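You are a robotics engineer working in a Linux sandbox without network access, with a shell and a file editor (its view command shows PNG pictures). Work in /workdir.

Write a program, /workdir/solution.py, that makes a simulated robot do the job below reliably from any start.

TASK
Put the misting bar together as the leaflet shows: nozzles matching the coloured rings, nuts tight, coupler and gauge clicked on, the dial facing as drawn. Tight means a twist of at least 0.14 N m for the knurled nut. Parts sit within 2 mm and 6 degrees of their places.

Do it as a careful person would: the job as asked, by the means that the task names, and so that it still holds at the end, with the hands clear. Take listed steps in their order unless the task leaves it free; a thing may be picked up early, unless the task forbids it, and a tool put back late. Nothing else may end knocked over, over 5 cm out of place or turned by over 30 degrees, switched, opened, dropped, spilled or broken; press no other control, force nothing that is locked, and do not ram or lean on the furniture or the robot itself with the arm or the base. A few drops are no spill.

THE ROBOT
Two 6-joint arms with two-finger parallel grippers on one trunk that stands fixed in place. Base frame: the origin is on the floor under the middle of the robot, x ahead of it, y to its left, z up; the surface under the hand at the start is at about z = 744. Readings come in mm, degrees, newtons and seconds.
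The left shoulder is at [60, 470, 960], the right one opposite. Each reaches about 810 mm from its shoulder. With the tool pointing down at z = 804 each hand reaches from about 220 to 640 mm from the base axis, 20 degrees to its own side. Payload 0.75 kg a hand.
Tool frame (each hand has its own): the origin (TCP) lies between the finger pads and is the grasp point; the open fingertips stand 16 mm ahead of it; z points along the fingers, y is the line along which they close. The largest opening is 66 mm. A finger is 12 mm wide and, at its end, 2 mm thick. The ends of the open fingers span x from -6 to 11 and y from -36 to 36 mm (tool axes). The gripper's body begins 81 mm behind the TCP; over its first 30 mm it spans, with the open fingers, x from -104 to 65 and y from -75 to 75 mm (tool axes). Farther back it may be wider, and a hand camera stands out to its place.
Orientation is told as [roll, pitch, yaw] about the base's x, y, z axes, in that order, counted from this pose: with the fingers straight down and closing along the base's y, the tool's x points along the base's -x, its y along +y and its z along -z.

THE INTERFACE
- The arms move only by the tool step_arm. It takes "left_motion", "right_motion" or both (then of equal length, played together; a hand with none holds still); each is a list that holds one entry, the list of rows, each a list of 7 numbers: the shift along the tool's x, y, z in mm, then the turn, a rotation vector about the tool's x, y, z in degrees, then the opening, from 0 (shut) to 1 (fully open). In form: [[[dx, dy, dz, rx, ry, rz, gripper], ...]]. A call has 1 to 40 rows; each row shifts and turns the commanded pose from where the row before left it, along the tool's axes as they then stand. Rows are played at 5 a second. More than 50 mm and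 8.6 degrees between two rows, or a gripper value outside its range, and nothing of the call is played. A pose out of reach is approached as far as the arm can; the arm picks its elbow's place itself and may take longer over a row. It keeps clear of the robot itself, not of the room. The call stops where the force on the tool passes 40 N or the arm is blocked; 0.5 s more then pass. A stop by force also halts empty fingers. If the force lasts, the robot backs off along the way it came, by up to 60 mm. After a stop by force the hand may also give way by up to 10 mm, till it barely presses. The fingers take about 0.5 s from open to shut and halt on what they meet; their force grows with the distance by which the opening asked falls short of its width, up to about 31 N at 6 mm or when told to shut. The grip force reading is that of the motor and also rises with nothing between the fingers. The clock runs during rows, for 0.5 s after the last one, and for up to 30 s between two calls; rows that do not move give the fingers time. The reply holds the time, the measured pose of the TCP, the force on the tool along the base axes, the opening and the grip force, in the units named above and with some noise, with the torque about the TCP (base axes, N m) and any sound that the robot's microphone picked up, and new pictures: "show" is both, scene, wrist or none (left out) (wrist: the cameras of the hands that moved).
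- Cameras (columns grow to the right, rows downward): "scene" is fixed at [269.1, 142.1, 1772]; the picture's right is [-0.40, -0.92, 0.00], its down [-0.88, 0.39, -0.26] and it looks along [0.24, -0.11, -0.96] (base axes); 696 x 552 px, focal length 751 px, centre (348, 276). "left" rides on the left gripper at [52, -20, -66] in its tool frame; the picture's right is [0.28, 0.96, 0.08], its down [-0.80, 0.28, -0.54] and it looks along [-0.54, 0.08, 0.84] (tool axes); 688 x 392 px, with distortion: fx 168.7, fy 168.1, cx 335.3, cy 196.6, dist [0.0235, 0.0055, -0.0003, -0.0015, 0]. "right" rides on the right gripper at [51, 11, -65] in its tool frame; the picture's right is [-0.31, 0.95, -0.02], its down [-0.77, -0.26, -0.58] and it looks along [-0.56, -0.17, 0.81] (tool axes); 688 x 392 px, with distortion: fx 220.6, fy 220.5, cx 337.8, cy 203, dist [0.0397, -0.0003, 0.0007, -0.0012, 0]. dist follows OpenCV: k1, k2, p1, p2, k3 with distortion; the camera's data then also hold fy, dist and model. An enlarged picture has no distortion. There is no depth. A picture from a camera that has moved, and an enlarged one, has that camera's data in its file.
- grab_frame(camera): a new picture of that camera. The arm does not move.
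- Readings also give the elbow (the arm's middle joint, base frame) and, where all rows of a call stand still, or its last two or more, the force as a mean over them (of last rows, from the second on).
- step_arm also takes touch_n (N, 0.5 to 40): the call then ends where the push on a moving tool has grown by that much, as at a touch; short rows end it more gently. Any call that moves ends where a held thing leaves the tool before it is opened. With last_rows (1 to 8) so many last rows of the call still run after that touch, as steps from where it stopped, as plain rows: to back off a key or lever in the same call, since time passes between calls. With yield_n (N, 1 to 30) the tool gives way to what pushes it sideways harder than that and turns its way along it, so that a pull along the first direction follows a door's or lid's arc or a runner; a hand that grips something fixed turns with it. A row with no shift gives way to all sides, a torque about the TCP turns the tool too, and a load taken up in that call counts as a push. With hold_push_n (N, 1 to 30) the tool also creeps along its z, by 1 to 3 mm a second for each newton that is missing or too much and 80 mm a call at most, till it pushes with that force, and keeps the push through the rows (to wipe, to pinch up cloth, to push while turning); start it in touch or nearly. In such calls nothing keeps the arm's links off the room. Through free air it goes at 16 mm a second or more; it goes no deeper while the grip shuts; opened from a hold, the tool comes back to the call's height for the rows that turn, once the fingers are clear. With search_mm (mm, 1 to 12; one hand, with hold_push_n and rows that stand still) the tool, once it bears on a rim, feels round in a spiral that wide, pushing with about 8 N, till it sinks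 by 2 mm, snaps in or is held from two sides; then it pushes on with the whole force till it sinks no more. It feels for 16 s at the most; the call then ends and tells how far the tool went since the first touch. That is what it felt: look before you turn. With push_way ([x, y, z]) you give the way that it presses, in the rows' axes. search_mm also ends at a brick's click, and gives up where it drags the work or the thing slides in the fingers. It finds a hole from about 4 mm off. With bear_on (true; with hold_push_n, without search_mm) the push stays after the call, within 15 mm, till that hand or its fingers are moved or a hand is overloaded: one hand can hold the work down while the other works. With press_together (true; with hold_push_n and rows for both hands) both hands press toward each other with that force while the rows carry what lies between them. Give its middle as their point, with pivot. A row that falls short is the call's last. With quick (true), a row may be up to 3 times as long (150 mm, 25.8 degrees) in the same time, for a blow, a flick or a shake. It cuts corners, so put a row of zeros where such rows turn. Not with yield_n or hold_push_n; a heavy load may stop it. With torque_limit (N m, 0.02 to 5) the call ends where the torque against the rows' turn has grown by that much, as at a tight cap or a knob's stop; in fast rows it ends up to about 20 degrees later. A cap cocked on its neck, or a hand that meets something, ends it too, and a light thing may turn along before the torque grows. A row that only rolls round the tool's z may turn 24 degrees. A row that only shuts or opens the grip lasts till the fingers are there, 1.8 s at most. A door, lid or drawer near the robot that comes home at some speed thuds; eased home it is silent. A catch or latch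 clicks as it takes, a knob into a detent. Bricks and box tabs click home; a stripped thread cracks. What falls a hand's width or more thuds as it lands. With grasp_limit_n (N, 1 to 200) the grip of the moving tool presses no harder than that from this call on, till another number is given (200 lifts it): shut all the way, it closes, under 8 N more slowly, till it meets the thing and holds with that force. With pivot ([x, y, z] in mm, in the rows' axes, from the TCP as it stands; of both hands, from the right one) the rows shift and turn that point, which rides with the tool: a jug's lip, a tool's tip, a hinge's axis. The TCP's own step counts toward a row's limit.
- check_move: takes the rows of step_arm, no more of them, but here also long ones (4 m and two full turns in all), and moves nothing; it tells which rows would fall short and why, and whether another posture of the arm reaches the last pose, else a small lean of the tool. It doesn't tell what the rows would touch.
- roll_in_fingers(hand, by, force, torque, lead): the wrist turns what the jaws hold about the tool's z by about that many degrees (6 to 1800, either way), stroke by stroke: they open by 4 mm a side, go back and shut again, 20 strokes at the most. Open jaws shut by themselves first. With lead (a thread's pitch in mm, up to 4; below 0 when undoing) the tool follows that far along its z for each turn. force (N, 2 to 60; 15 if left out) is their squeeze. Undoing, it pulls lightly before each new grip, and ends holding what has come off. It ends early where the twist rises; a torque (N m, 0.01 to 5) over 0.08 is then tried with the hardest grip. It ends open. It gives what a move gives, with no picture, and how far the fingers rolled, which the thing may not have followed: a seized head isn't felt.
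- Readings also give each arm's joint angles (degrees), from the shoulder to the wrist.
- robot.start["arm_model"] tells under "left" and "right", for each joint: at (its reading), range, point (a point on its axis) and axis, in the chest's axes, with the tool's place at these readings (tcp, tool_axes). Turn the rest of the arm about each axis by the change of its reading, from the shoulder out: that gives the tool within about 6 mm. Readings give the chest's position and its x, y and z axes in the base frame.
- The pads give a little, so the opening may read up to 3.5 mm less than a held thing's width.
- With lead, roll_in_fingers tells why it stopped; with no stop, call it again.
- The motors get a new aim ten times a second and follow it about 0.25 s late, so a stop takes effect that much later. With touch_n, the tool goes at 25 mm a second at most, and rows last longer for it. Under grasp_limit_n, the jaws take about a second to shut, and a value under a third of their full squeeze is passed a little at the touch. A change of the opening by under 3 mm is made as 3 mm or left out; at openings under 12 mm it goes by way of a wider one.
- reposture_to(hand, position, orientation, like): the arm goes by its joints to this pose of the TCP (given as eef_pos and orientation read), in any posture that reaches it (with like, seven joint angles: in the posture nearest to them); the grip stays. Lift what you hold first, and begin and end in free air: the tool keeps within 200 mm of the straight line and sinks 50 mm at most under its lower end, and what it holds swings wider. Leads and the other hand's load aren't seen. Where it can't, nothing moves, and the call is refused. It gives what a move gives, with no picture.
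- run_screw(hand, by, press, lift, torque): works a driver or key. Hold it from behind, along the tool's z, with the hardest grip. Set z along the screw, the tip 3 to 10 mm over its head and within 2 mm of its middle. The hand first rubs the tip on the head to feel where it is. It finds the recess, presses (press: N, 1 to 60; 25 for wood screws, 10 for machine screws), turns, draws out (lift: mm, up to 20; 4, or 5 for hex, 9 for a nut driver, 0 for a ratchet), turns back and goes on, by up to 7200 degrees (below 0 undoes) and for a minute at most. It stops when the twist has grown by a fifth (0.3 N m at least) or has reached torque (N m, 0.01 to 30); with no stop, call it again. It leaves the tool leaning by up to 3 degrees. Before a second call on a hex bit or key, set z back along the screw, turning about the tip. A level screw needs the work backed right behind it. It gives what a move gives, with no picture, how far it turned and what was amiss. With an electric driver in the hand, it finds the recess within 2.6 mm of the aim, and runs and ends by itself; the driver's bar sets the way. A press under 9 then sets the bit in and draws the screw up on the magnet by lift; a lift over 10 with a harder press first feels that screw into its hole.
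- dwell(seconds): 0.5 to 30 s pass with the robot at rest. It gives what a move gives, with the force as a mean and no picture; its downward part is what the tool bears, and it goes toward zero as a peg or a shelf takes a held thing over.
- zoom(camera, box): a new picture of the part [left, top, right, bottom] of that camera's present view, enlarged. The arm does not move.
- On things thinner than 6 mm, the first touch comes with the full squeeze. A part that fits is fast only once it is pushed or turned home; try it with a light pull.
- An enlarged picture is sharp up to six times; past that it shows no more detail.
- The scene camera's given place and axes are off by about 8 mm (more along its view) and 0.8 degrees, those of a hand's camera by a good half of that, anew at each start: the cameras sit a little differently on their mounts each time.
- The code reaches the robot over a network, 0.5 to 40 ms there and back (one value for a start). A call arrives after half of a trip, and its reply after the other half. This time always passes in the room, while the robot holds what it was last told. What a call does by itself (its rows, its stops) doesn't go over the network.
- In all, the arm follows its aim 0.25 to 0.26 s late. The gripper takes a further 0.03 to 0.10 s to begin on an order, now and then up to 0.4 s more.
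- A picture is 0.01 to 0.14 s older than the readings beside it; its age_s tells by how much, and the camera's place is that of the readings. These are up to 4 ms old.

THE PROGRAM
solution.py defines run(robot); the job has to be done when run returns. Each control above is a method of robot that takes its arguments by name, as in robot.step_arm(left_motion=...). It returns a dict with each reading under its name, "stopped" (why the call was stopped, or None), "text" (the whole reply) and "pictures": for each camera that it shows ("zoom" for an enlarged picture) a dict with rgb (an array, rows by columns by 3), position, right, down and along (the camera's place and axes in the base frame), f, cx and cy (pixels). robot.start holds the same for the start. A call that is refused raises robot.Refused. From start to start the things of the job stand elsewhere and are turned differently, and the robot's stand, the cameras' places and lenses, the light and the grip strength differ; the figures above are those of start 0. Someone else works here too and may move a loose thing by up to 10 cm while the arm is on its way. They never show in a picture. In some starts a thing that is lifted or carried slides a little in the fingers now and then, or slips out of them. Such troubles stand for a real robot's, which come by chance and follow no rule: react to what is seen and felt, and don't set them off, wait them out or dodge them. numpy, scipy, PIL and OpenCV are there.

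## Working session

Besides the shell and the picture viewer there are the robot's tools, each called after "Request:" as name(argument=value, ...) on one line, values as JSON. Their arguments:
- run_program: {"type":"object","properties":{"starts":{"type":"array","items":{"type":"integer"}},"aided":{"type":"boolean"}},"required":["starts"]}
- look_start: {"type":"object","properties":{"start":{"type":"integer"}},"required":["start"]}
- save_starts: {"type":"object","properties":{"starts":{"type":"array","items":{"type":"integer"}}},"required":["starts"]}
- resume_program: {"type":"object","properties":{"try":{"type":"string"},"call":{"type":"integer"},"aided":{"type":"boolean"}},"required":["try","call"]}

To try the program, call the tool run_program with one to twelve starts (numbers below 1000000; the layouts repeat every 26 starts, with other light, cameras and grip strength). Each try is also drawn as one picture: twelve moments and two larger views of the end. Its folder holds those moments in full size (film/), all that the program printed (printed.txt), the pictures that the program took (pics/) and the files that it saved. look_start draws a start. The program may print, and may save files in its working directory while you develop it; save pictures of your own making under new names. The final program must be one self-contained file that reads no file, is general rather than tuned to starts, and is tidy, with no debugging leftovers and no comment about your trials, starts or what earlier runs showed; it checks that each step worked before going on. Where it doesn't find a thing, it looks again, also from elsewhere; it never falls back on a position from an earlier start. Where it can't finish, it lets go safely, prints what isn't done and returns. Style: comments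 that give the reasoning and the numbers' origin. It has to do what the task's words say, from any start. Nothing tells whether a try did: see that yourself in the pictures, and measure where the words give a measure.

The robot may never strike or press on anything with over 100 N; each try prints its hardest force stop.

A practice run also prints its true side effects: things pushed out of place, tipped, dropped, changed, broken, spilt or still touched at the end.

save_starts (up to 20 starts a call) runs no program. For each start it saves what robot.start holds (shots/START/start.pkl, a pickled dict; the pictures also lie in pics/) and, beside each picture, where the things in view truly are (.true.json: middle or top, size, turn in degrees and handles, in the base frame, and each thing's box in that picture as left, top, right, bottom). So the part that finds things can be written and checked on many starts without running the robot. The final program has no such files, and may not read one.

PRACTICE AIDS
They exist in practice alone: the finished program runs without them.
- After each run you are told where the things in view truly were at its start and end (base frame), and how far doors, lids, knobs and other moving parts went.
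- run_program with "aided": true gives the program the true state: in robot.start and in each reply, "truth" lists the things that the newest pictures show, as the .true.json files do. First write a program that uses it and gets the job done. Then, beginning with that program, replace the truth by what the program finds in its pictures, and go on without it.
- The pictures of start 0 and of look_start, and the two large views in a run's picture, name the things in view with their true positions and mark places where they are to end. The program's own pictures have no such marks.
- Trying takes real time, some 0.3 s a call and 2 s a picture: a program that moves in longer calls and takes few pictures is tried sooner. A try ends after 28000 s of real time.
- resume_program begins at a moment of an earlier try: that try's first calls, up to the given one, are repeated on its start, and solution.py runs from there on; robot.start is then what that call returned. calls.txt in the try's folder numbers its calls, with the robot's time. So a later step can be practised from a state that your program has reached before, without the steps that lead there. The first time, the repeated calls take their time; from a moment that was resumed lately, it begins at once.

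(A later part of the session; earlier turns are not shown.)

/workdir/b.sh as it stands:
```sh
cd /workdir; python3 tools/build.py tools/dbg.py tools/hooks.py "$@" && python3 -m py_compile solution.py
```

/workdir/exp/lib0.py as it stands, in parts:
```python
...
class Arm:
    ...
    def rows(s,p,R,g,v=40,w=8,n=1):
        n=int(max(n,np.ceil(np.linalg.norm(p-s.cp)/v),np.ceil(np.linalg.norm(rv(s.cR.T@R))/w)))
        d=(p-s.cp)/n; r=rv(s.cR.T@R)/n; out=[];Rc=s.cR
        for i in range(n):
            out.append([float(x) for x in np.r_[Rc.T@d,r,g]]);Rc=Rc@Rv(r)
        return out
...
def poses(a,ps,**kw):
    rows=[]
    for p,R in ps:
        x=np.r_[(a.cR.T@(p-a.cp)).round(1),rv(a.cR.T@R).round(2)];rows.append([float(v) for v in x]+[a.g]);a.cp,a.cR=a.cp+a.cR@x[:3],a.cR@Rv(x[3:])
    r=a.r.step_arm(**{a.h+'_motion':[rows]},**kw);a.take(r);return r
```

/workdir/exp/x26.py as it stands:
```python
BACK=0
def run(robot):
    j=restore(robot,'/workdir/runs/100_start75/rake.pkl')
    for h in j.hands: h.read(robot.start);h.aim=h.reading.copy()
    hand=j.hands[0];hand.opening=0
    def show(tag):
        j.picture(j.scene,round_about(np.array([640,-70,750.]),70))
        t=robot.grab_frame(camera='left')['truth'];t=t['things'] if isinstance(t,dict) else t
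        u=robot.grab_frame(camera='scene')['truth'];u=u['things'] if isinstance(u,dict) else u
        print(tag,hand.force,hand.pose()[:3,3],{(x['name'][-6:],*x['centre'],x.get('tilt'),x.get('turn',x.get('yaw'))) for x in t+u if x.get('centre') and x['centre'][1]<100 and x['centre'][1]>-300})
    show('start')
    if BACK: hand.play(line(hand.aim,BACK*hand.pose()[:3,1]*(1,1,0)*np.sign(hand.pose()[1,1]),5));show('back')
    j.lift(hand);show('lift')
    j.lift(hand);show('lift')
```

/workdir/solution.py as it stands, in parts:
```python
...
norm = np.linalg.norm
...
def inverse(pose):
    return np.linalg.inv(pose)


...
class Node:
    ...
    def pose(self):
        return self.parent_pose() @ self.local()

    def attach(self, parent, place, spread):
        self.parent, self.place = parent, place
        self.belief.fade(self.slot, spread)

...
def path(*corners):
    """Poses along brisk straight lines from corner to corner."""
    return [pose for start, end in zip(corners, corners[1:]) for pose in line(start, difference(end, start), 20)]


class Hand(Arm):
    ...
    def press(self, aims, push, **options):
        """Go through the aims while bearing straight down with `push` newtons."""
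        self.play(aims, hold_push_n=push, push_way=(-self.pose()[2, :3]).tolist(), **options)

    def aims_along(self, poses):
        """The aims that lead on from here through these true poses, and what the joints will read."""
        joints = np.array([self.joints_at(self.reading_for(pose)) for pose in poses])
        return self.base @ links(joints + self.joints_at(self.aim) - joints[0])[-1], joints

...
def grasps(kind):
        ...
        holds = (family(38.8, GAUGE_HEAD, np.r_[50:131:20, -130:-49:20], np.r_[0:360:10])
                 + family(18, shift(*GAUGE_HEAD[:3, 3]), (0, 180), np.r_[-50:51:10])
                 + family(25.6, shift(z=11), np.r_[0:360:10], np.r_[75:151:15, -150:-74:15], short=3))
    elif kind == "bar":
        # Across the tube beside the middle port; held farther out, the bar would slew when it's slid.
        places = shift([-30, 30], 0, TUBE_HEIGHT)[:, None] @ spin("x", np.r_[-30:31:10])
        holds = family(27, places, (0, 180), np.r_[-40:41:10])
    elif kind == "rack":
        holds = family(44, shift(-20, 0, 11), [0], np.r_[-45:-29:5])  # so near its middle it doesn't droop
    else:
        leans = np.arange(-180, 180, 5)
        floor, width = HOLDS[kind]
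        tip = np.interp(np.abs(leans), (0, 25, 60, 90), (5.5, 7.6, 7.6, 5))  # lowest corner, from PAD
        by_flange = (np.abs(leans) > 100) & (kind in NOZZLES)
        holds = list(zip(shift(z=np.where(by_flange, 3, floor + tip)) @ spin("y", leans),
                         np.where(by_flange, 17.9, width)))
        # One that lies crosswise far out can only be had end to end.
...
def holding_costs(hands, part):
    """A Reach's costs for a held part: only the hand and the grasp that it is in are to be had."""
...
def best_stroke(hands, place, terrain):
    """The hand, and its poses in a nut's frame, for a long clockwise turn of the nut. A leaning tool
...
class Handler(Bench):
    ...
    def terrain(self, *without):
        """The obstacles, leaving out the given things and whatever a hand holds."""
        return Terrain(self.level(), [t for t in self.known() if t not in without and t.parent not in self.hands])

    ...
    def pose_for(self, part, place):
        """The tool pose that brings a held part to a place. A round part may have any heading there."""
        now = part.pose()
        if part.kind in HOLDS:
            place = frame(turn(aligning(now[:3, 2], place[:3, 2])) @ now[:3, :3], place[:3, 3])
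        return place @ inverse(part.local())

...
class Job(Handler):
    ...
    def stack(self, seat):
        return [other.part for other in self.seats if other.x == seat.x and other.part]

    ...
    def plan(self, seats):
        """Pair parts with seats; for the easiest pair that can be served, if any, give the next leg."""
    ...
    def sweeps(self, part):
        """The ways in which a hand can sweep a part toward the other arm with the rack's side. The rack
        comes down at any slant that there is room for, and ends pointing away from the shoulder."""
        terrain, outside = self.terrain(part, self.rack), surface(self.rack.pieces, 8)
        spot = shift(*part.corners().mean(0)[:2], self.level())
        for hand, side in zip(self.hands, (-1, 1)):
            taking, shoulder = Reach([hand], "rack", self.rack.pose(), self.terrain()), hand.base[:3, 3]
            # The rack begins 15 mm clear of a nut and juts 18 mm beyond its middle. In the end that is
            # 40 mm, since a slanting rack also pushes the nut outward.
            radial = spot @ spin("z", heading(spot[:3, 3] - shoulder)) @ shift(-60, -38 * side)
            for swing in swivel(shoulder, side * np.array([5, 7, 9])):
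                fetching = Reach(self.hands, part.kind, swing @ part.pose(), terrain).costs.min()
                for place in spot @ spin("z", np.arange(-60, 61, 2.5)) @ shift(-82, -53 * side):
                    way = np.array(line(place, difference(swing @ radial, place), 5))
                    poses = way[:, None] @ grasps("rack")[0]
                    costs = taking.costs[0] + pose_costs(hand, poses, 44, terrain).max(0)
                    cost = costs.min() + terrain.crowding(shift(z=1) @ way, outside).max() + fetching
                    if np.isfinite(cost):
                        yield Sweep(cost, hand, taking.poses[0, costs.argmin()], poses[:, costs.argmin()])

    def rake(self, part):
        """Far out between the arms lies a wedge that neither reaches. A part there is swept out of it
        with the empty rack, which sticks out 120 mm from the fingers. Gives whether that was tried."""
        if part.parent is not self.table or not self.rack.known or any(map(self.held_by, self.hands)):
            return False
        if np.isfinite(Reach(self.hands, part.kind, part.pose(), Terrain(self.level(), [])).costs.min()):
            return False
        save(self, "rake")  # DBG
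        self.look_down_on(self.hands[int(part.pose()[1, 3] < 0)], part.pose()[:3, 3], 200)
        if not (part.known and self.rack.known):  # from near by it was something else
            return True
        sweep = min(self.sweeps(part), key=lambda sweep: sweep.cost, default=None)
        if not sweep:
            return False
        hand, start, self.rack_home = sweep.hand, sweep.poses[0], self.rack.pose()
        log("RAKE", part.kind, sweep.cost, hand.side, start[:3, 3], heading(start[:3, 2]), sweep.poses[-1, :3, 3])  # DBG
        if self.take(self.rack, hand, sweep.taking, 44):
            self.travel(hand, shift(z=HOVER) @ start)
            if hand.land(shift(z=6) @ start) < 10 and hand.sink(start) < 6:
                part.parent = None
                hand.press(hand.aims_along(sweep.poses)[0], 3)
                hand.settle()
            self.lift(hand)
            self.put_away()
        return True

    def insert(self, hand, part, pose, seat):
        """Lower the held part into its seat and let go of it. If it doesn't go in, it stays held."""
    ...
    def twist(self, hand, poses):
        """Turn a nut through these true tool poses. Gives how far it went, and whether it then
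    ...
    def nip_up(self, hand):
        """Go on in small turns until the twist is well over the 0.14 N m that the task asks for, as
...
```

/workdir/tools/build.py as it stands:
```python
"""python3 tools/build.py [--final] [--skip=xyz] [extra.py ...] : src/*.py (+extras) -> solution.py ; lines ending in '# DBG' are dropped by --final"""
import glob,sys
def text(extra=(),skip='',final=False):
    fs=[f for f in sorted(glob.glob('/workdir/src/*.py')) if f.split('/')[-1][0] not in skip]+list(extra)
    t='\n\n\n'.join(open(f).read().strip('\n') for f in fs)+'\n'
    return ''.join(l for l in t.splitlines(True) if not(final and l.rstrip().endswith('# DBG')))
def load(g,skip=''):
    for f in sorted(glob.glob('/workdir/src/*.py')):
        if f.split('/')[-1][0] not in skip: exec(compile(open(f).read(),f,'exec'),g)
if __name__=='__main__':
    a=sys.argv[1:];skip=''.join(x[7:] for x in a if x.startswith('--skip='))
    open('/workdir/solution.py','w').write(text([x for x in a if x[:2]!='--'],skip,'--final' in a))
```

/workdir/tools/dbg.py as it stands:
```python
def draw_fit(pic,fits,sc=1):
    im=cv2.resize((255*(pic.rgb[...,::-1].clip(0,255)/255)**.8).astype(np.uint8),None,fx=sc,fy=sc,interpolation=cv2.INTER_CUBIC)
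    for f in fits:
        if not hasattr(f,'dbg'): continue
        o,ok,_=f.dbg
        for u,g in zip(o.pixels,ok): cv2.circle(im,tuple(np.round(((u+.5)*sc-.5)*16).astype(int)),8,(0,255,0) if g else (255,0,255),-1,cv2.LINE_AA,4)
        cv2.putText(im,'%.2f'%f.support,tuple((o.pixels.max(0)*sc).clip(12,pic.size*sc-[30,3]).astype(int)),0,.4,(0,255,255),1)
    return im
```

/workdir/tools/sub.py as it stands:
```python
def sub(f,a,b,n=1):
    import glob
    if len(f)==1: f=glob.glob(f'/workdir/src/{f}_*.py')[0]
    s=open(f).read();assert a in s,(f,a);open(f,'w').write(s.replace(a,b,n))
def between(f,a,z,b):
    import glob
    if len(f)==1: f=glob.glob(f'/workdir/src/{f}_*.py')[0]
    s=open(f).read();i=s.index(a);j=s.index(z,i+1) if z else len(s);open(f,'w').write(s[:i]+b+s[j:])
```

Request:
resume_program(try="100_start75", call=484, aided=true)

```text
start 75: the program ran to its end; ended at 839 s after 11 calls; force stops 0; side effects: mb rack is still touched; picture: runs/101_start75/film.png
truly, at the start (base frame, mm): misting bar middle [547.0, 345.0, 764.0], turned -89.0 degrees; strainer middle [703.0, 559.0, 751.0], turned 37.0 degrees; red nozzle middle [412.0, 80.0, 742.0], turned -24.0 degrees; strainer middle [377.0, 634.0, 751.0], turned -131.0 degrees; yellow nozzle middle [305.0, 157.0, 742.0], turned -53.0 degrees; strainer middle [464.0, 456.0, 751.0], turned -159.0 degrees; green nozzle middle [398.0, 360.0, 742.0], turned -26.0 degrees; strainer middle [628.0, 275.0, 751.0], turned 180.0 degrees; green nozzle middle [297.0, 580.0, 742.0], turned -50.0 degrees; strainer middle [452.0, 278.0, 751.0], turned -10.0 degrees; yellow nozzle middle [400.0, 149.0, 742.0], turned 72.0 degrees; knurled nut middle [304.0, 379.0, 743.0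], turned 107.0 degrees; knurled nut middle [425.0, 28.0, 743.0], turned 178.0 degrees; knurled nut middle [701.0, 19.0, 743.0], turned -171.0 degrees; knurled nut middle [347.0, 239.0, 743.0], turned 115.0 degrees; knurled nut middle [536.0, 40.0, 743.0], turned -22.0 degrees
truly, at the end (base frame, mm): misting bar middle [535.0, 346.0, 764.0], turned -87.0 degrees; red nozzle middle [527.0, 465.0, 815.0], turned -39.0 degrees; yellow nozzle middle [531.0, 406.0, 815.0], turned -148.0 degrees; green nozzle middle [539.0, 286.0, 815.0], turned -115.0 degrees; green nozzle middle [534.0, 346.0, 815.0], turned 83.0 degrees; yellow nozzle middle [542.0, 226.0, 815.0], turned -18.0 degrees; knurled nut middle [528.0, 466.0, 807.0], turned 69.0 degrees; knurled nut middle [535.0, 346.0, 807.0], turned -6.0 degrees; knurled nut middle [642.0, -105.0, 819.0], turned -174.0 degrees; knurled nut middle [531.0, 406.0, 807.0], turned 47.0 degrees; knurled nut middle [538.0, 286.0, 807.0], turned -59.0 degrees; hose coupler middle [675.0, 334.0, 745.0], turned 112.0 degrees; pressure gauge middle [676.0, 193.0, 744.0], turned 93.0 degrees; strainer holder middle [597.0, -6.0, 837.0], turned 135.0 degrees; leaflet middle [822.0, 292.0, 865.0], turned -85.0 degrees; clementine middle [494.0, -595.0, 762.0], turned -96.0 degrees
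start [-1.5  1.5  6.2] [590.3   4.1 753.1] {('ed nut', 643.0, -102.0, 743.0, 0, -175.0), ('holder', 606.0, -11.0, 742.0, 0, 135.0)}
lift [ 7.3 -6.5 -6. ] [581.2  12.  780. ] {('ed nut', 642.0, -103.0, 751.0, 2, -174.0), ('holder', 596.0, -4.0, 768.0, 2, 135.0)}
lift [-1.   1.2 -5.8] [582.6   9.7 849.5] {('holder', 597.0, -6.0, 837.0, 3, 135.0), ('ed nut', 642.0, -105.0, 819.0, 3, -174.0)}
```

```bash
cd /workdir && sed -i 's/^BACK=0/BACK=18/' exp/x26.py && bash b.sh exp/x26.py
```

```text
(no output)
```

Request:
resume_program(try="100_start75", call=484, aided=true)

```text
start 75: the program ran to its end; ended at 841 s after 15 calls; force stops 0; side effects: mb rack is still touched; picture: runs/102_start75/film.png
truly, at the start (base frame, mm): misting bar middle [547.0, 345.0, 764.0], turned -89.0 degrees; strainer middle [703.0, 559.0, 751.0], turned 37.0 degrees; red nozzle middle [412.0, 80.0, 742.0], turned -24.0 degrees; strainer middle [377.0, 634.0, 751.0], turned -131.0 degrees; yellow nozzle middle [305.0, 157.0, 742.0], turned -53.0 degrees; strainer middle [464.0, 456.0, 751.0], turned -159.0 degrees; green nozzle middle [398.0, 360.0, 742.0], turned -26.0 degrees; strainer middle [628.0, 275.0, 751.0], turned 180.0 degrees; green nozzle middle [297.0, 580.0, 742.0], turned -50.0 degrees; strainer middle [452.0, 278.0, 751.0], turned -10.0 degrees; yellow nozzle middle [400.0, 149.0, 742.0], turned 72.0 degrees; knurled nut middle [304.0, 379.0, 743.0], turned 107.0 degrees; knurled nut middle [425.0, 28.0, 743.0], turned 178.0 degrees; knurled nut middle [701.0, 19.0, 743.0], turned -171.0 degrees; knurled nut middle [347.0, 239.0, 743.0], turned 115.0 degrees; knurled nut middle [536.0, 40.0, 743.0], turned -22.0 degrees
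truly, at the end (base frame, mm): misting bar middle [535.0, 346.0, 764.0], turned -87.0 degrees; red nozzle middle [527.0, 465.0, 815.0], turned -39.0 degrees; yellow nozzle middle [531.0, 406.0, 815.0], turned -148.0 degrees; green nozzle middle [539.0, 286.0, 815.0], turned -115.0 degrees; green nozzle middle [534.0, 346.0, 815.0], turned 83.0 degrees; yellow nozzle middle [542.0, 226.0, 815.0], turned -18.0 degrees; knurled nut middle [528.0, 466.0, 807.0], turned 69.0 degrees; knurled nut middle [535.0, 346.0, 807.0], turned -6.0 degrees; knurled nut middle [643.0, -102.0, 743.0], turned -175.0 degrees; knurled nut middle [531.0, 406.0, 807.0], turned 47.0 degrees; knurled nut middle [538.0, 286.0, 807.0], turned -59.0 degrees; hose coupler middle [675.0, 334.0, 745.0], turned 112.0 degrees; pressure gauge middle [676.0, 193.0, 744.0], turned 93.0 degrees; strainer holder middle [609.0, 5.0, 841.0], turned 134.0 degrees; leaflet middle [822.0, 292.0, 865.0], turned -85.0 degrees; clementine middle [494.0, -595.0, 762.0], turned -96.0 degrees
start [-1.5  1.5  6.2] [590.3   4.1 753.1] {('holder', 606.0, -11.0, 742.0, 0, 135.0), ('ed nut', 643.0, -102.0, 743.0, 0, -175.0)}
back [-11.2   6.    7.5] [596.4  11.2 753. ] {('ed nut', 643.0, -102.0, 743.0, 0, -175.0), ('holder', 612.0, -5.0, 742.0, 0, 135.0)}
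lift [ 6.7 -4.1 -6.3] [591.9  23.3 779.1] {('ed nut', 643.0, -102.0, 743.0, 0, -175.0), ('holder', 606.0, 8.0, 767.0, 2, 135.0)}
lift [-1.2  1.6 -5.4] [594.6  20.5 853.4] {('holder', 609.0, 5.0, 841.0, 2, 134.0), ('ed nut', 643.0, -102.0, 743.0, 0, -175.0)}
```

Request:
save_starts(starts=[2129,2155,2181,2207,2233,2259,2285,2311])

```text
shots/2129: start.pkl, pics/000_scene.true.json, pics/000_right.true.json, pics/000_left.true.json
shots/2155: start.pkl, pics/000_scene.true.json, pics/000_right.true.json, pics/000_left.true.json
shots/2181: start.pkl, pics/000_scene.true.json, pics/000_right.true.json, pics/000_left.true.json
shots/2207: start.pkl, pics/000_scene.true.json, pics/000_right.true.json, pics/000_left.true.json
shots/2233: start.pkl, pics/000_scene.true.json, pics/000_right.true.json, pics/000_left.true.json
shots/2259: start.pkl, pics/000_scene.true.json, pics/000_right.true.json, pics/000_left.true.json
shots/2285: start.pkl, pics/000_scene.true.json, pics/000_right.true.json, pics/000_left.true.json
shots/2311: start.pkl, pics/000_scene.true.json, pics/000_right.true.json, pics/000_left.true.json
```

```bash
cd /workdir && python3 - <<'E'
import sys;sys.path.insert(0,'tools')
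from sub import *
sub('j','''                hand.press(hand.aims_along(sweep.poses)[0], 3)
''','''                # The stroke ends with a little way back, or a nut may hang on the rack's corner.
                aims, _ = hand.aims_along(np.r_[sweep.poses, sweep.poses[:-7:-1]])
                hand.press(aims, 3)
''')
sub('h','# so near its middle it doesn\'t droop','# held this near its middle, it stays level')
sub('j','''            # The rack begins 15 mm clear of a nut and juts 18 mm beyond its middle. In the end that is
            # 40 mm, since a slanting rack also pushes the nut outward.''','''            # The rack begins 15 mm clear of a nut and juts 18 mm beyond its middle. It ends 22 mm
            # farther out, since a slanting rack also pushes the nut outward.''')
E
python3 tools/build.py --final && python3 tools/lint.py; diff keep/final_099.py solution.py; python3 - <<'E'
import json,glob
for s in (2129,2155,2181,2207,2233,2259,2285,2311):
    J=json.load(open(f'shots/{s}/pics/000_scene.true.json'));L=J if isinstance(J,list) else J['things']
    print(s,[t['centre'] for t in L if t['name'] in('misting bar','pressure gauge','hose coupler')])
E
```

```text
undefined z top
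undefined colour top
undefined name top
undefined rgb top
2177 lines
47a48,52
> def swivel(point, angle):
>     """Rotation about the upright through a point."""
>     return shift(*point) @ spin("z", angle) @ shift(*-point)
> 
> 
815a821,825
>     def aims_along(self, poses):
>         """The aims that lead on from here through these true poses, and what the joints will read."""
>         joints = np.array([self.joints_at(self.reading_for(pose)) for pose in poses])
>         return self.base @ links(joints + self.joints_at(self.aim) - joints[0])[-1], joints
> 
818,819c828
<         pivot = shift(*apply(self.pose(), PAD))
<         return pivot @ spin("z", angle) @ inverse(pivot) @ self.aim
---
>         return swivel(apply(self.pose(), PAD), angle) @ self.aim
1255a1265,1266
>     elif kind == "rack":
>         holds = family(44, shift(-20, 0, 11), [0], np.r_[-45:-29:5])  # held this near its middle, it stays level
1271,1272c1282,1283
<     """The turns that leave a part looking the same."""
<     return spin("z", np.arange(0, 360, 10) if kind in HOLDS else [0])
---
>     """The turns that leave a thing looking the same."""
>     return spin("z", np.arange(0, 360, 10 if kind in HOLDS else 180 if kind == "rack" else 360))
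1386c1397
<     rows = slice(0 if part.kind == "gauge" else 2, 3)
---
>     rows = slice(2 if part.kind in HOLDS else 0, 3)
1443c1454
<         return [part for part in self.parts if part.parent is hand]
---
>         return [thing for thing in self.things if thing.parent is hand]
1555a1567,1568
>         elif thing.known and thing is self.rack:  # its place is only needed exactly now
>             thing.attach(self.table, Fit(picture, thing, self.in_sight()).place(), (3, 3, 0, 0, 0, 2))
1593c1606
<         if part.kind != "gauge":
---
>         if part.kind in HOLDS:
1642a1656,1657
> # One stroke with the rack: the tool's pose for taking the rack, and its poses along the stroke.
> Sweep = collections.namedtuple("Sweep", "cost hand taking poses")
1677c1692
<         self.table_outline = self.bar_home = None
---
>         self.table_outline = self.bar_home = self.rack_home = None
1736c1751,1752
<         """Places at which a part can be set down on its way: roomy spots among the other things."""
---
>         """Places at which a part can be set down on its way: roomy spots among the other things.
>         The rack only goes back to where it stood."""
1737a1754,1755
>         if part is self.rack:
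>             return [Reach(self.hands, "rack", self.rack_home, terrain)]
1845a1864,1909
>     def sweeps(self, part):
>         """The ways in which a hand can sweep a part toward the other arm with the rack's side. The rack
>         comes down at any slant that there is room for, and ends pointing away from the shoulder."""
>         terrain, outside = self.terrain(part, self.rack), surface(self.rack.pieces, 8)
>         spot = shift(*part.corners().mean(0)[:2], self.level())
>         for hand, side in zip(self.hands, (-1, 1)):
>             taking, shoulder = Reach([hand], "rack", self.rack.pose(), self.terrain()), hand.base[:3, 3]
>             # The rack begins 15 mm clear of a nut and juts 18 mm beyond its middle. It ends 22 mm
>             # farther out, since a slanting rack also pushes the nut outward.
>             radial = spot @ spin("z", heading(spot[:3, 3] - shoulder)) @ shift(-60, -38 * side)
>             for swing in swivel(shoulder, side * np.array([5, 7, 9])):
>                 fetching = Reach(self.hands, part.kind, swing @ part.pose(), terrain).costs.min()
>                 for place in spot @ spin("z", np.arange(-60, 61, 2.5)) @ shift(-82, -53 * side):
>                     way = np.array(line(place, difference(swing @ radial, place), 5))
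>                     poses = way[:, None] @ grasps("rack")[0]
>                     costs = taking.costs[0] + pose_costs(hand, poses, 44, terrain).max(0)
>                     cost = costs.min() + terrain.crowding(shift(z=1) @ way, outside).max() + fetching
>                     if np.isfinite(cost):
>                         yield Sweep(cost, hand, taking.poses[0, costs.argmin()], poses[:, costs.argmin()])
> 
>     def rake(self, part):
>         """Far out between the arms lies a wedge that neither reaches. A part there is swept out of it
>         with the empty rack, which sticks out 120 mm from the fingers. Gives whether that was tried."""
>         if part.parent is not self.table or not self.rack.known or any(map(self.held_by, self.hands)):
>             return False
>         if np.isfinite(Reach(self.hands, part.kind, part.pose(), Terrain(self.level(), [])).costs.min()):
>             return False
>         self.look_down_on(self.hands[int(part.pose()[1, 3] < 0)], part.pose()[:3, 3], 200)
>         if not (part.known and self.rack.known):  # from near by it was something else
>             return True
>         sweep = min(self.sweeps(part), key=lambda sweep: sweep.cost, default=None)
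>         if not sweep:
>             return False
>         hand, start, self.rack_home = sweep.hand, sweep.poses[0], self.rack.pose()
>         if self.take(self.rack, hand, sweep.taking, 44):
>             self.travel(hand, shift(z=HOVER) @ start)
>             if hand.land(shift(z=6) @ start) < 10 and hand.sink(start) < 6:
>                 part.parent = None
>                 # The stroke ends with a little way back, or a nut may hang on the rack's corner.
>                 aims, _ = hand.aims_along(np.r_[sweep.poses, sweep.poses[:-7:-1]])
>                 hand.press(aims, 3)
>                 hand.settle()
>             self.lift(hand)
>             self.put_away()
>         return True
> 
1916c1980
<             if not any(map(self.pull_clear, self.spare(seats))):
---
>             if not any(self.pull_clear(part) or self.rake(part) for part in self.spare(seats)):
2025,2026c2089
<         joints = np.array([hand.joints_at(hand.reading_for(pose)) for pose in poses])
<         aims = hand.base @ links(joints + hand.joints_at(hand.aim) - joints[0])[-1]
---
>         aims, joints = hand.aims_along(poses)
2129 [[547.0, 345.0, 766.0]]
2155 [[547.0, 345.0, 781.0]]
2181 [[506.0, 93.0, 776.0]]
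2207 [[557.0, -75.0, 763.0]]
2233 [[502.0, 193.0, 768.0]]
2259 [[506.0, 93.0, 772.0]]
2285 [[506.0, 93.0, 774.0]]
2311 [[502.0, 193.0, 769.0]]
```

```bash
cd /workdir && cat > exp/t_same.py <<'E'
import importlib.util,pickle,numpy as np
out=[]
for f in ('keep/final_099.py','solution.py'):
    sp=importlib.util.spec_from_file_location('m',f);m=importlib.util.module_from_spec(sp);sp.loader.exec_module(m)
    class U(pickle.Unpickler):
        def find_class(s,mod,n): return getattr(m,n) if hasattr(m,n) and not mod.startswith(('numpy','scipy','builtins')) else super().find_class(mod,n)
    j=U(open('runs/100_start75/rake.pkl','rb')).load()[0];rows=[]
    def call(c,**a): rows.append(str((c,a)));return {'stopped':None,'text':''}
    j.call=call;seat=j.seats[11];nut=seat.part
    hand,stroke=m.best_stroke(j.hands,nut.pose(),j.terrain(*j.stack(seat)))
    rows.append(str(j.twist(hand,nut.pose()@stroke)));rows.append(str(j.nip_up(hand)))
    for s in j.seats[-2:]:
        leg=j.plan([s]);rows.append(str((leg.start.round(6),leg.end.round(6))))
        p=leg.part;p.attach(leg.hand,m.inverse(leg.start)@p.pose(),(1,)*6);rows.append(str((m.holding_costs(j.hands,p).argmin(),j.pose_for(p,leg.place).round(6))));p.parent=None
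    out.append(rows)
    if hasattr(j,'sweeps'):
        far=[p for p in j.parts if p.kind=='nut' and p.parent is j.table][0];sw=min(j.sweeps(far),key=lambda s:s.cost)
        P=np.r_[sw.poses,sw.poses[:-7:-1]];print(sw.hand.aims_along(P)[0].shape,np.linalg.norm(P[-1,:3,3]-sw.poses[-1,:3,3]))
print(len(out[0]),out[0]==out[1])
E
python3 exp/t_same.py
```

```text
(23, 4, 4) 13.69504455791018
14 True
```

```bash
cd /workdir && python3 - <<'E'
import sys;sys.path.insert(0,'tools')
from sub import *
sub('j','sweep.poses[:-7:-1]','sweep.poses[:-9:-1]')
E
python3 tools/build.py --final && python3 tools/lint.py && python3 exp/t_same.py && cp solution.py keep/final_103.py && cp -r src keep/src_103
```

```text
undefined z top
undefined colour top
undefined name top
undefined rgb top
2177 lines
(23, 4, 4) 13.69504455791018
14 True
```

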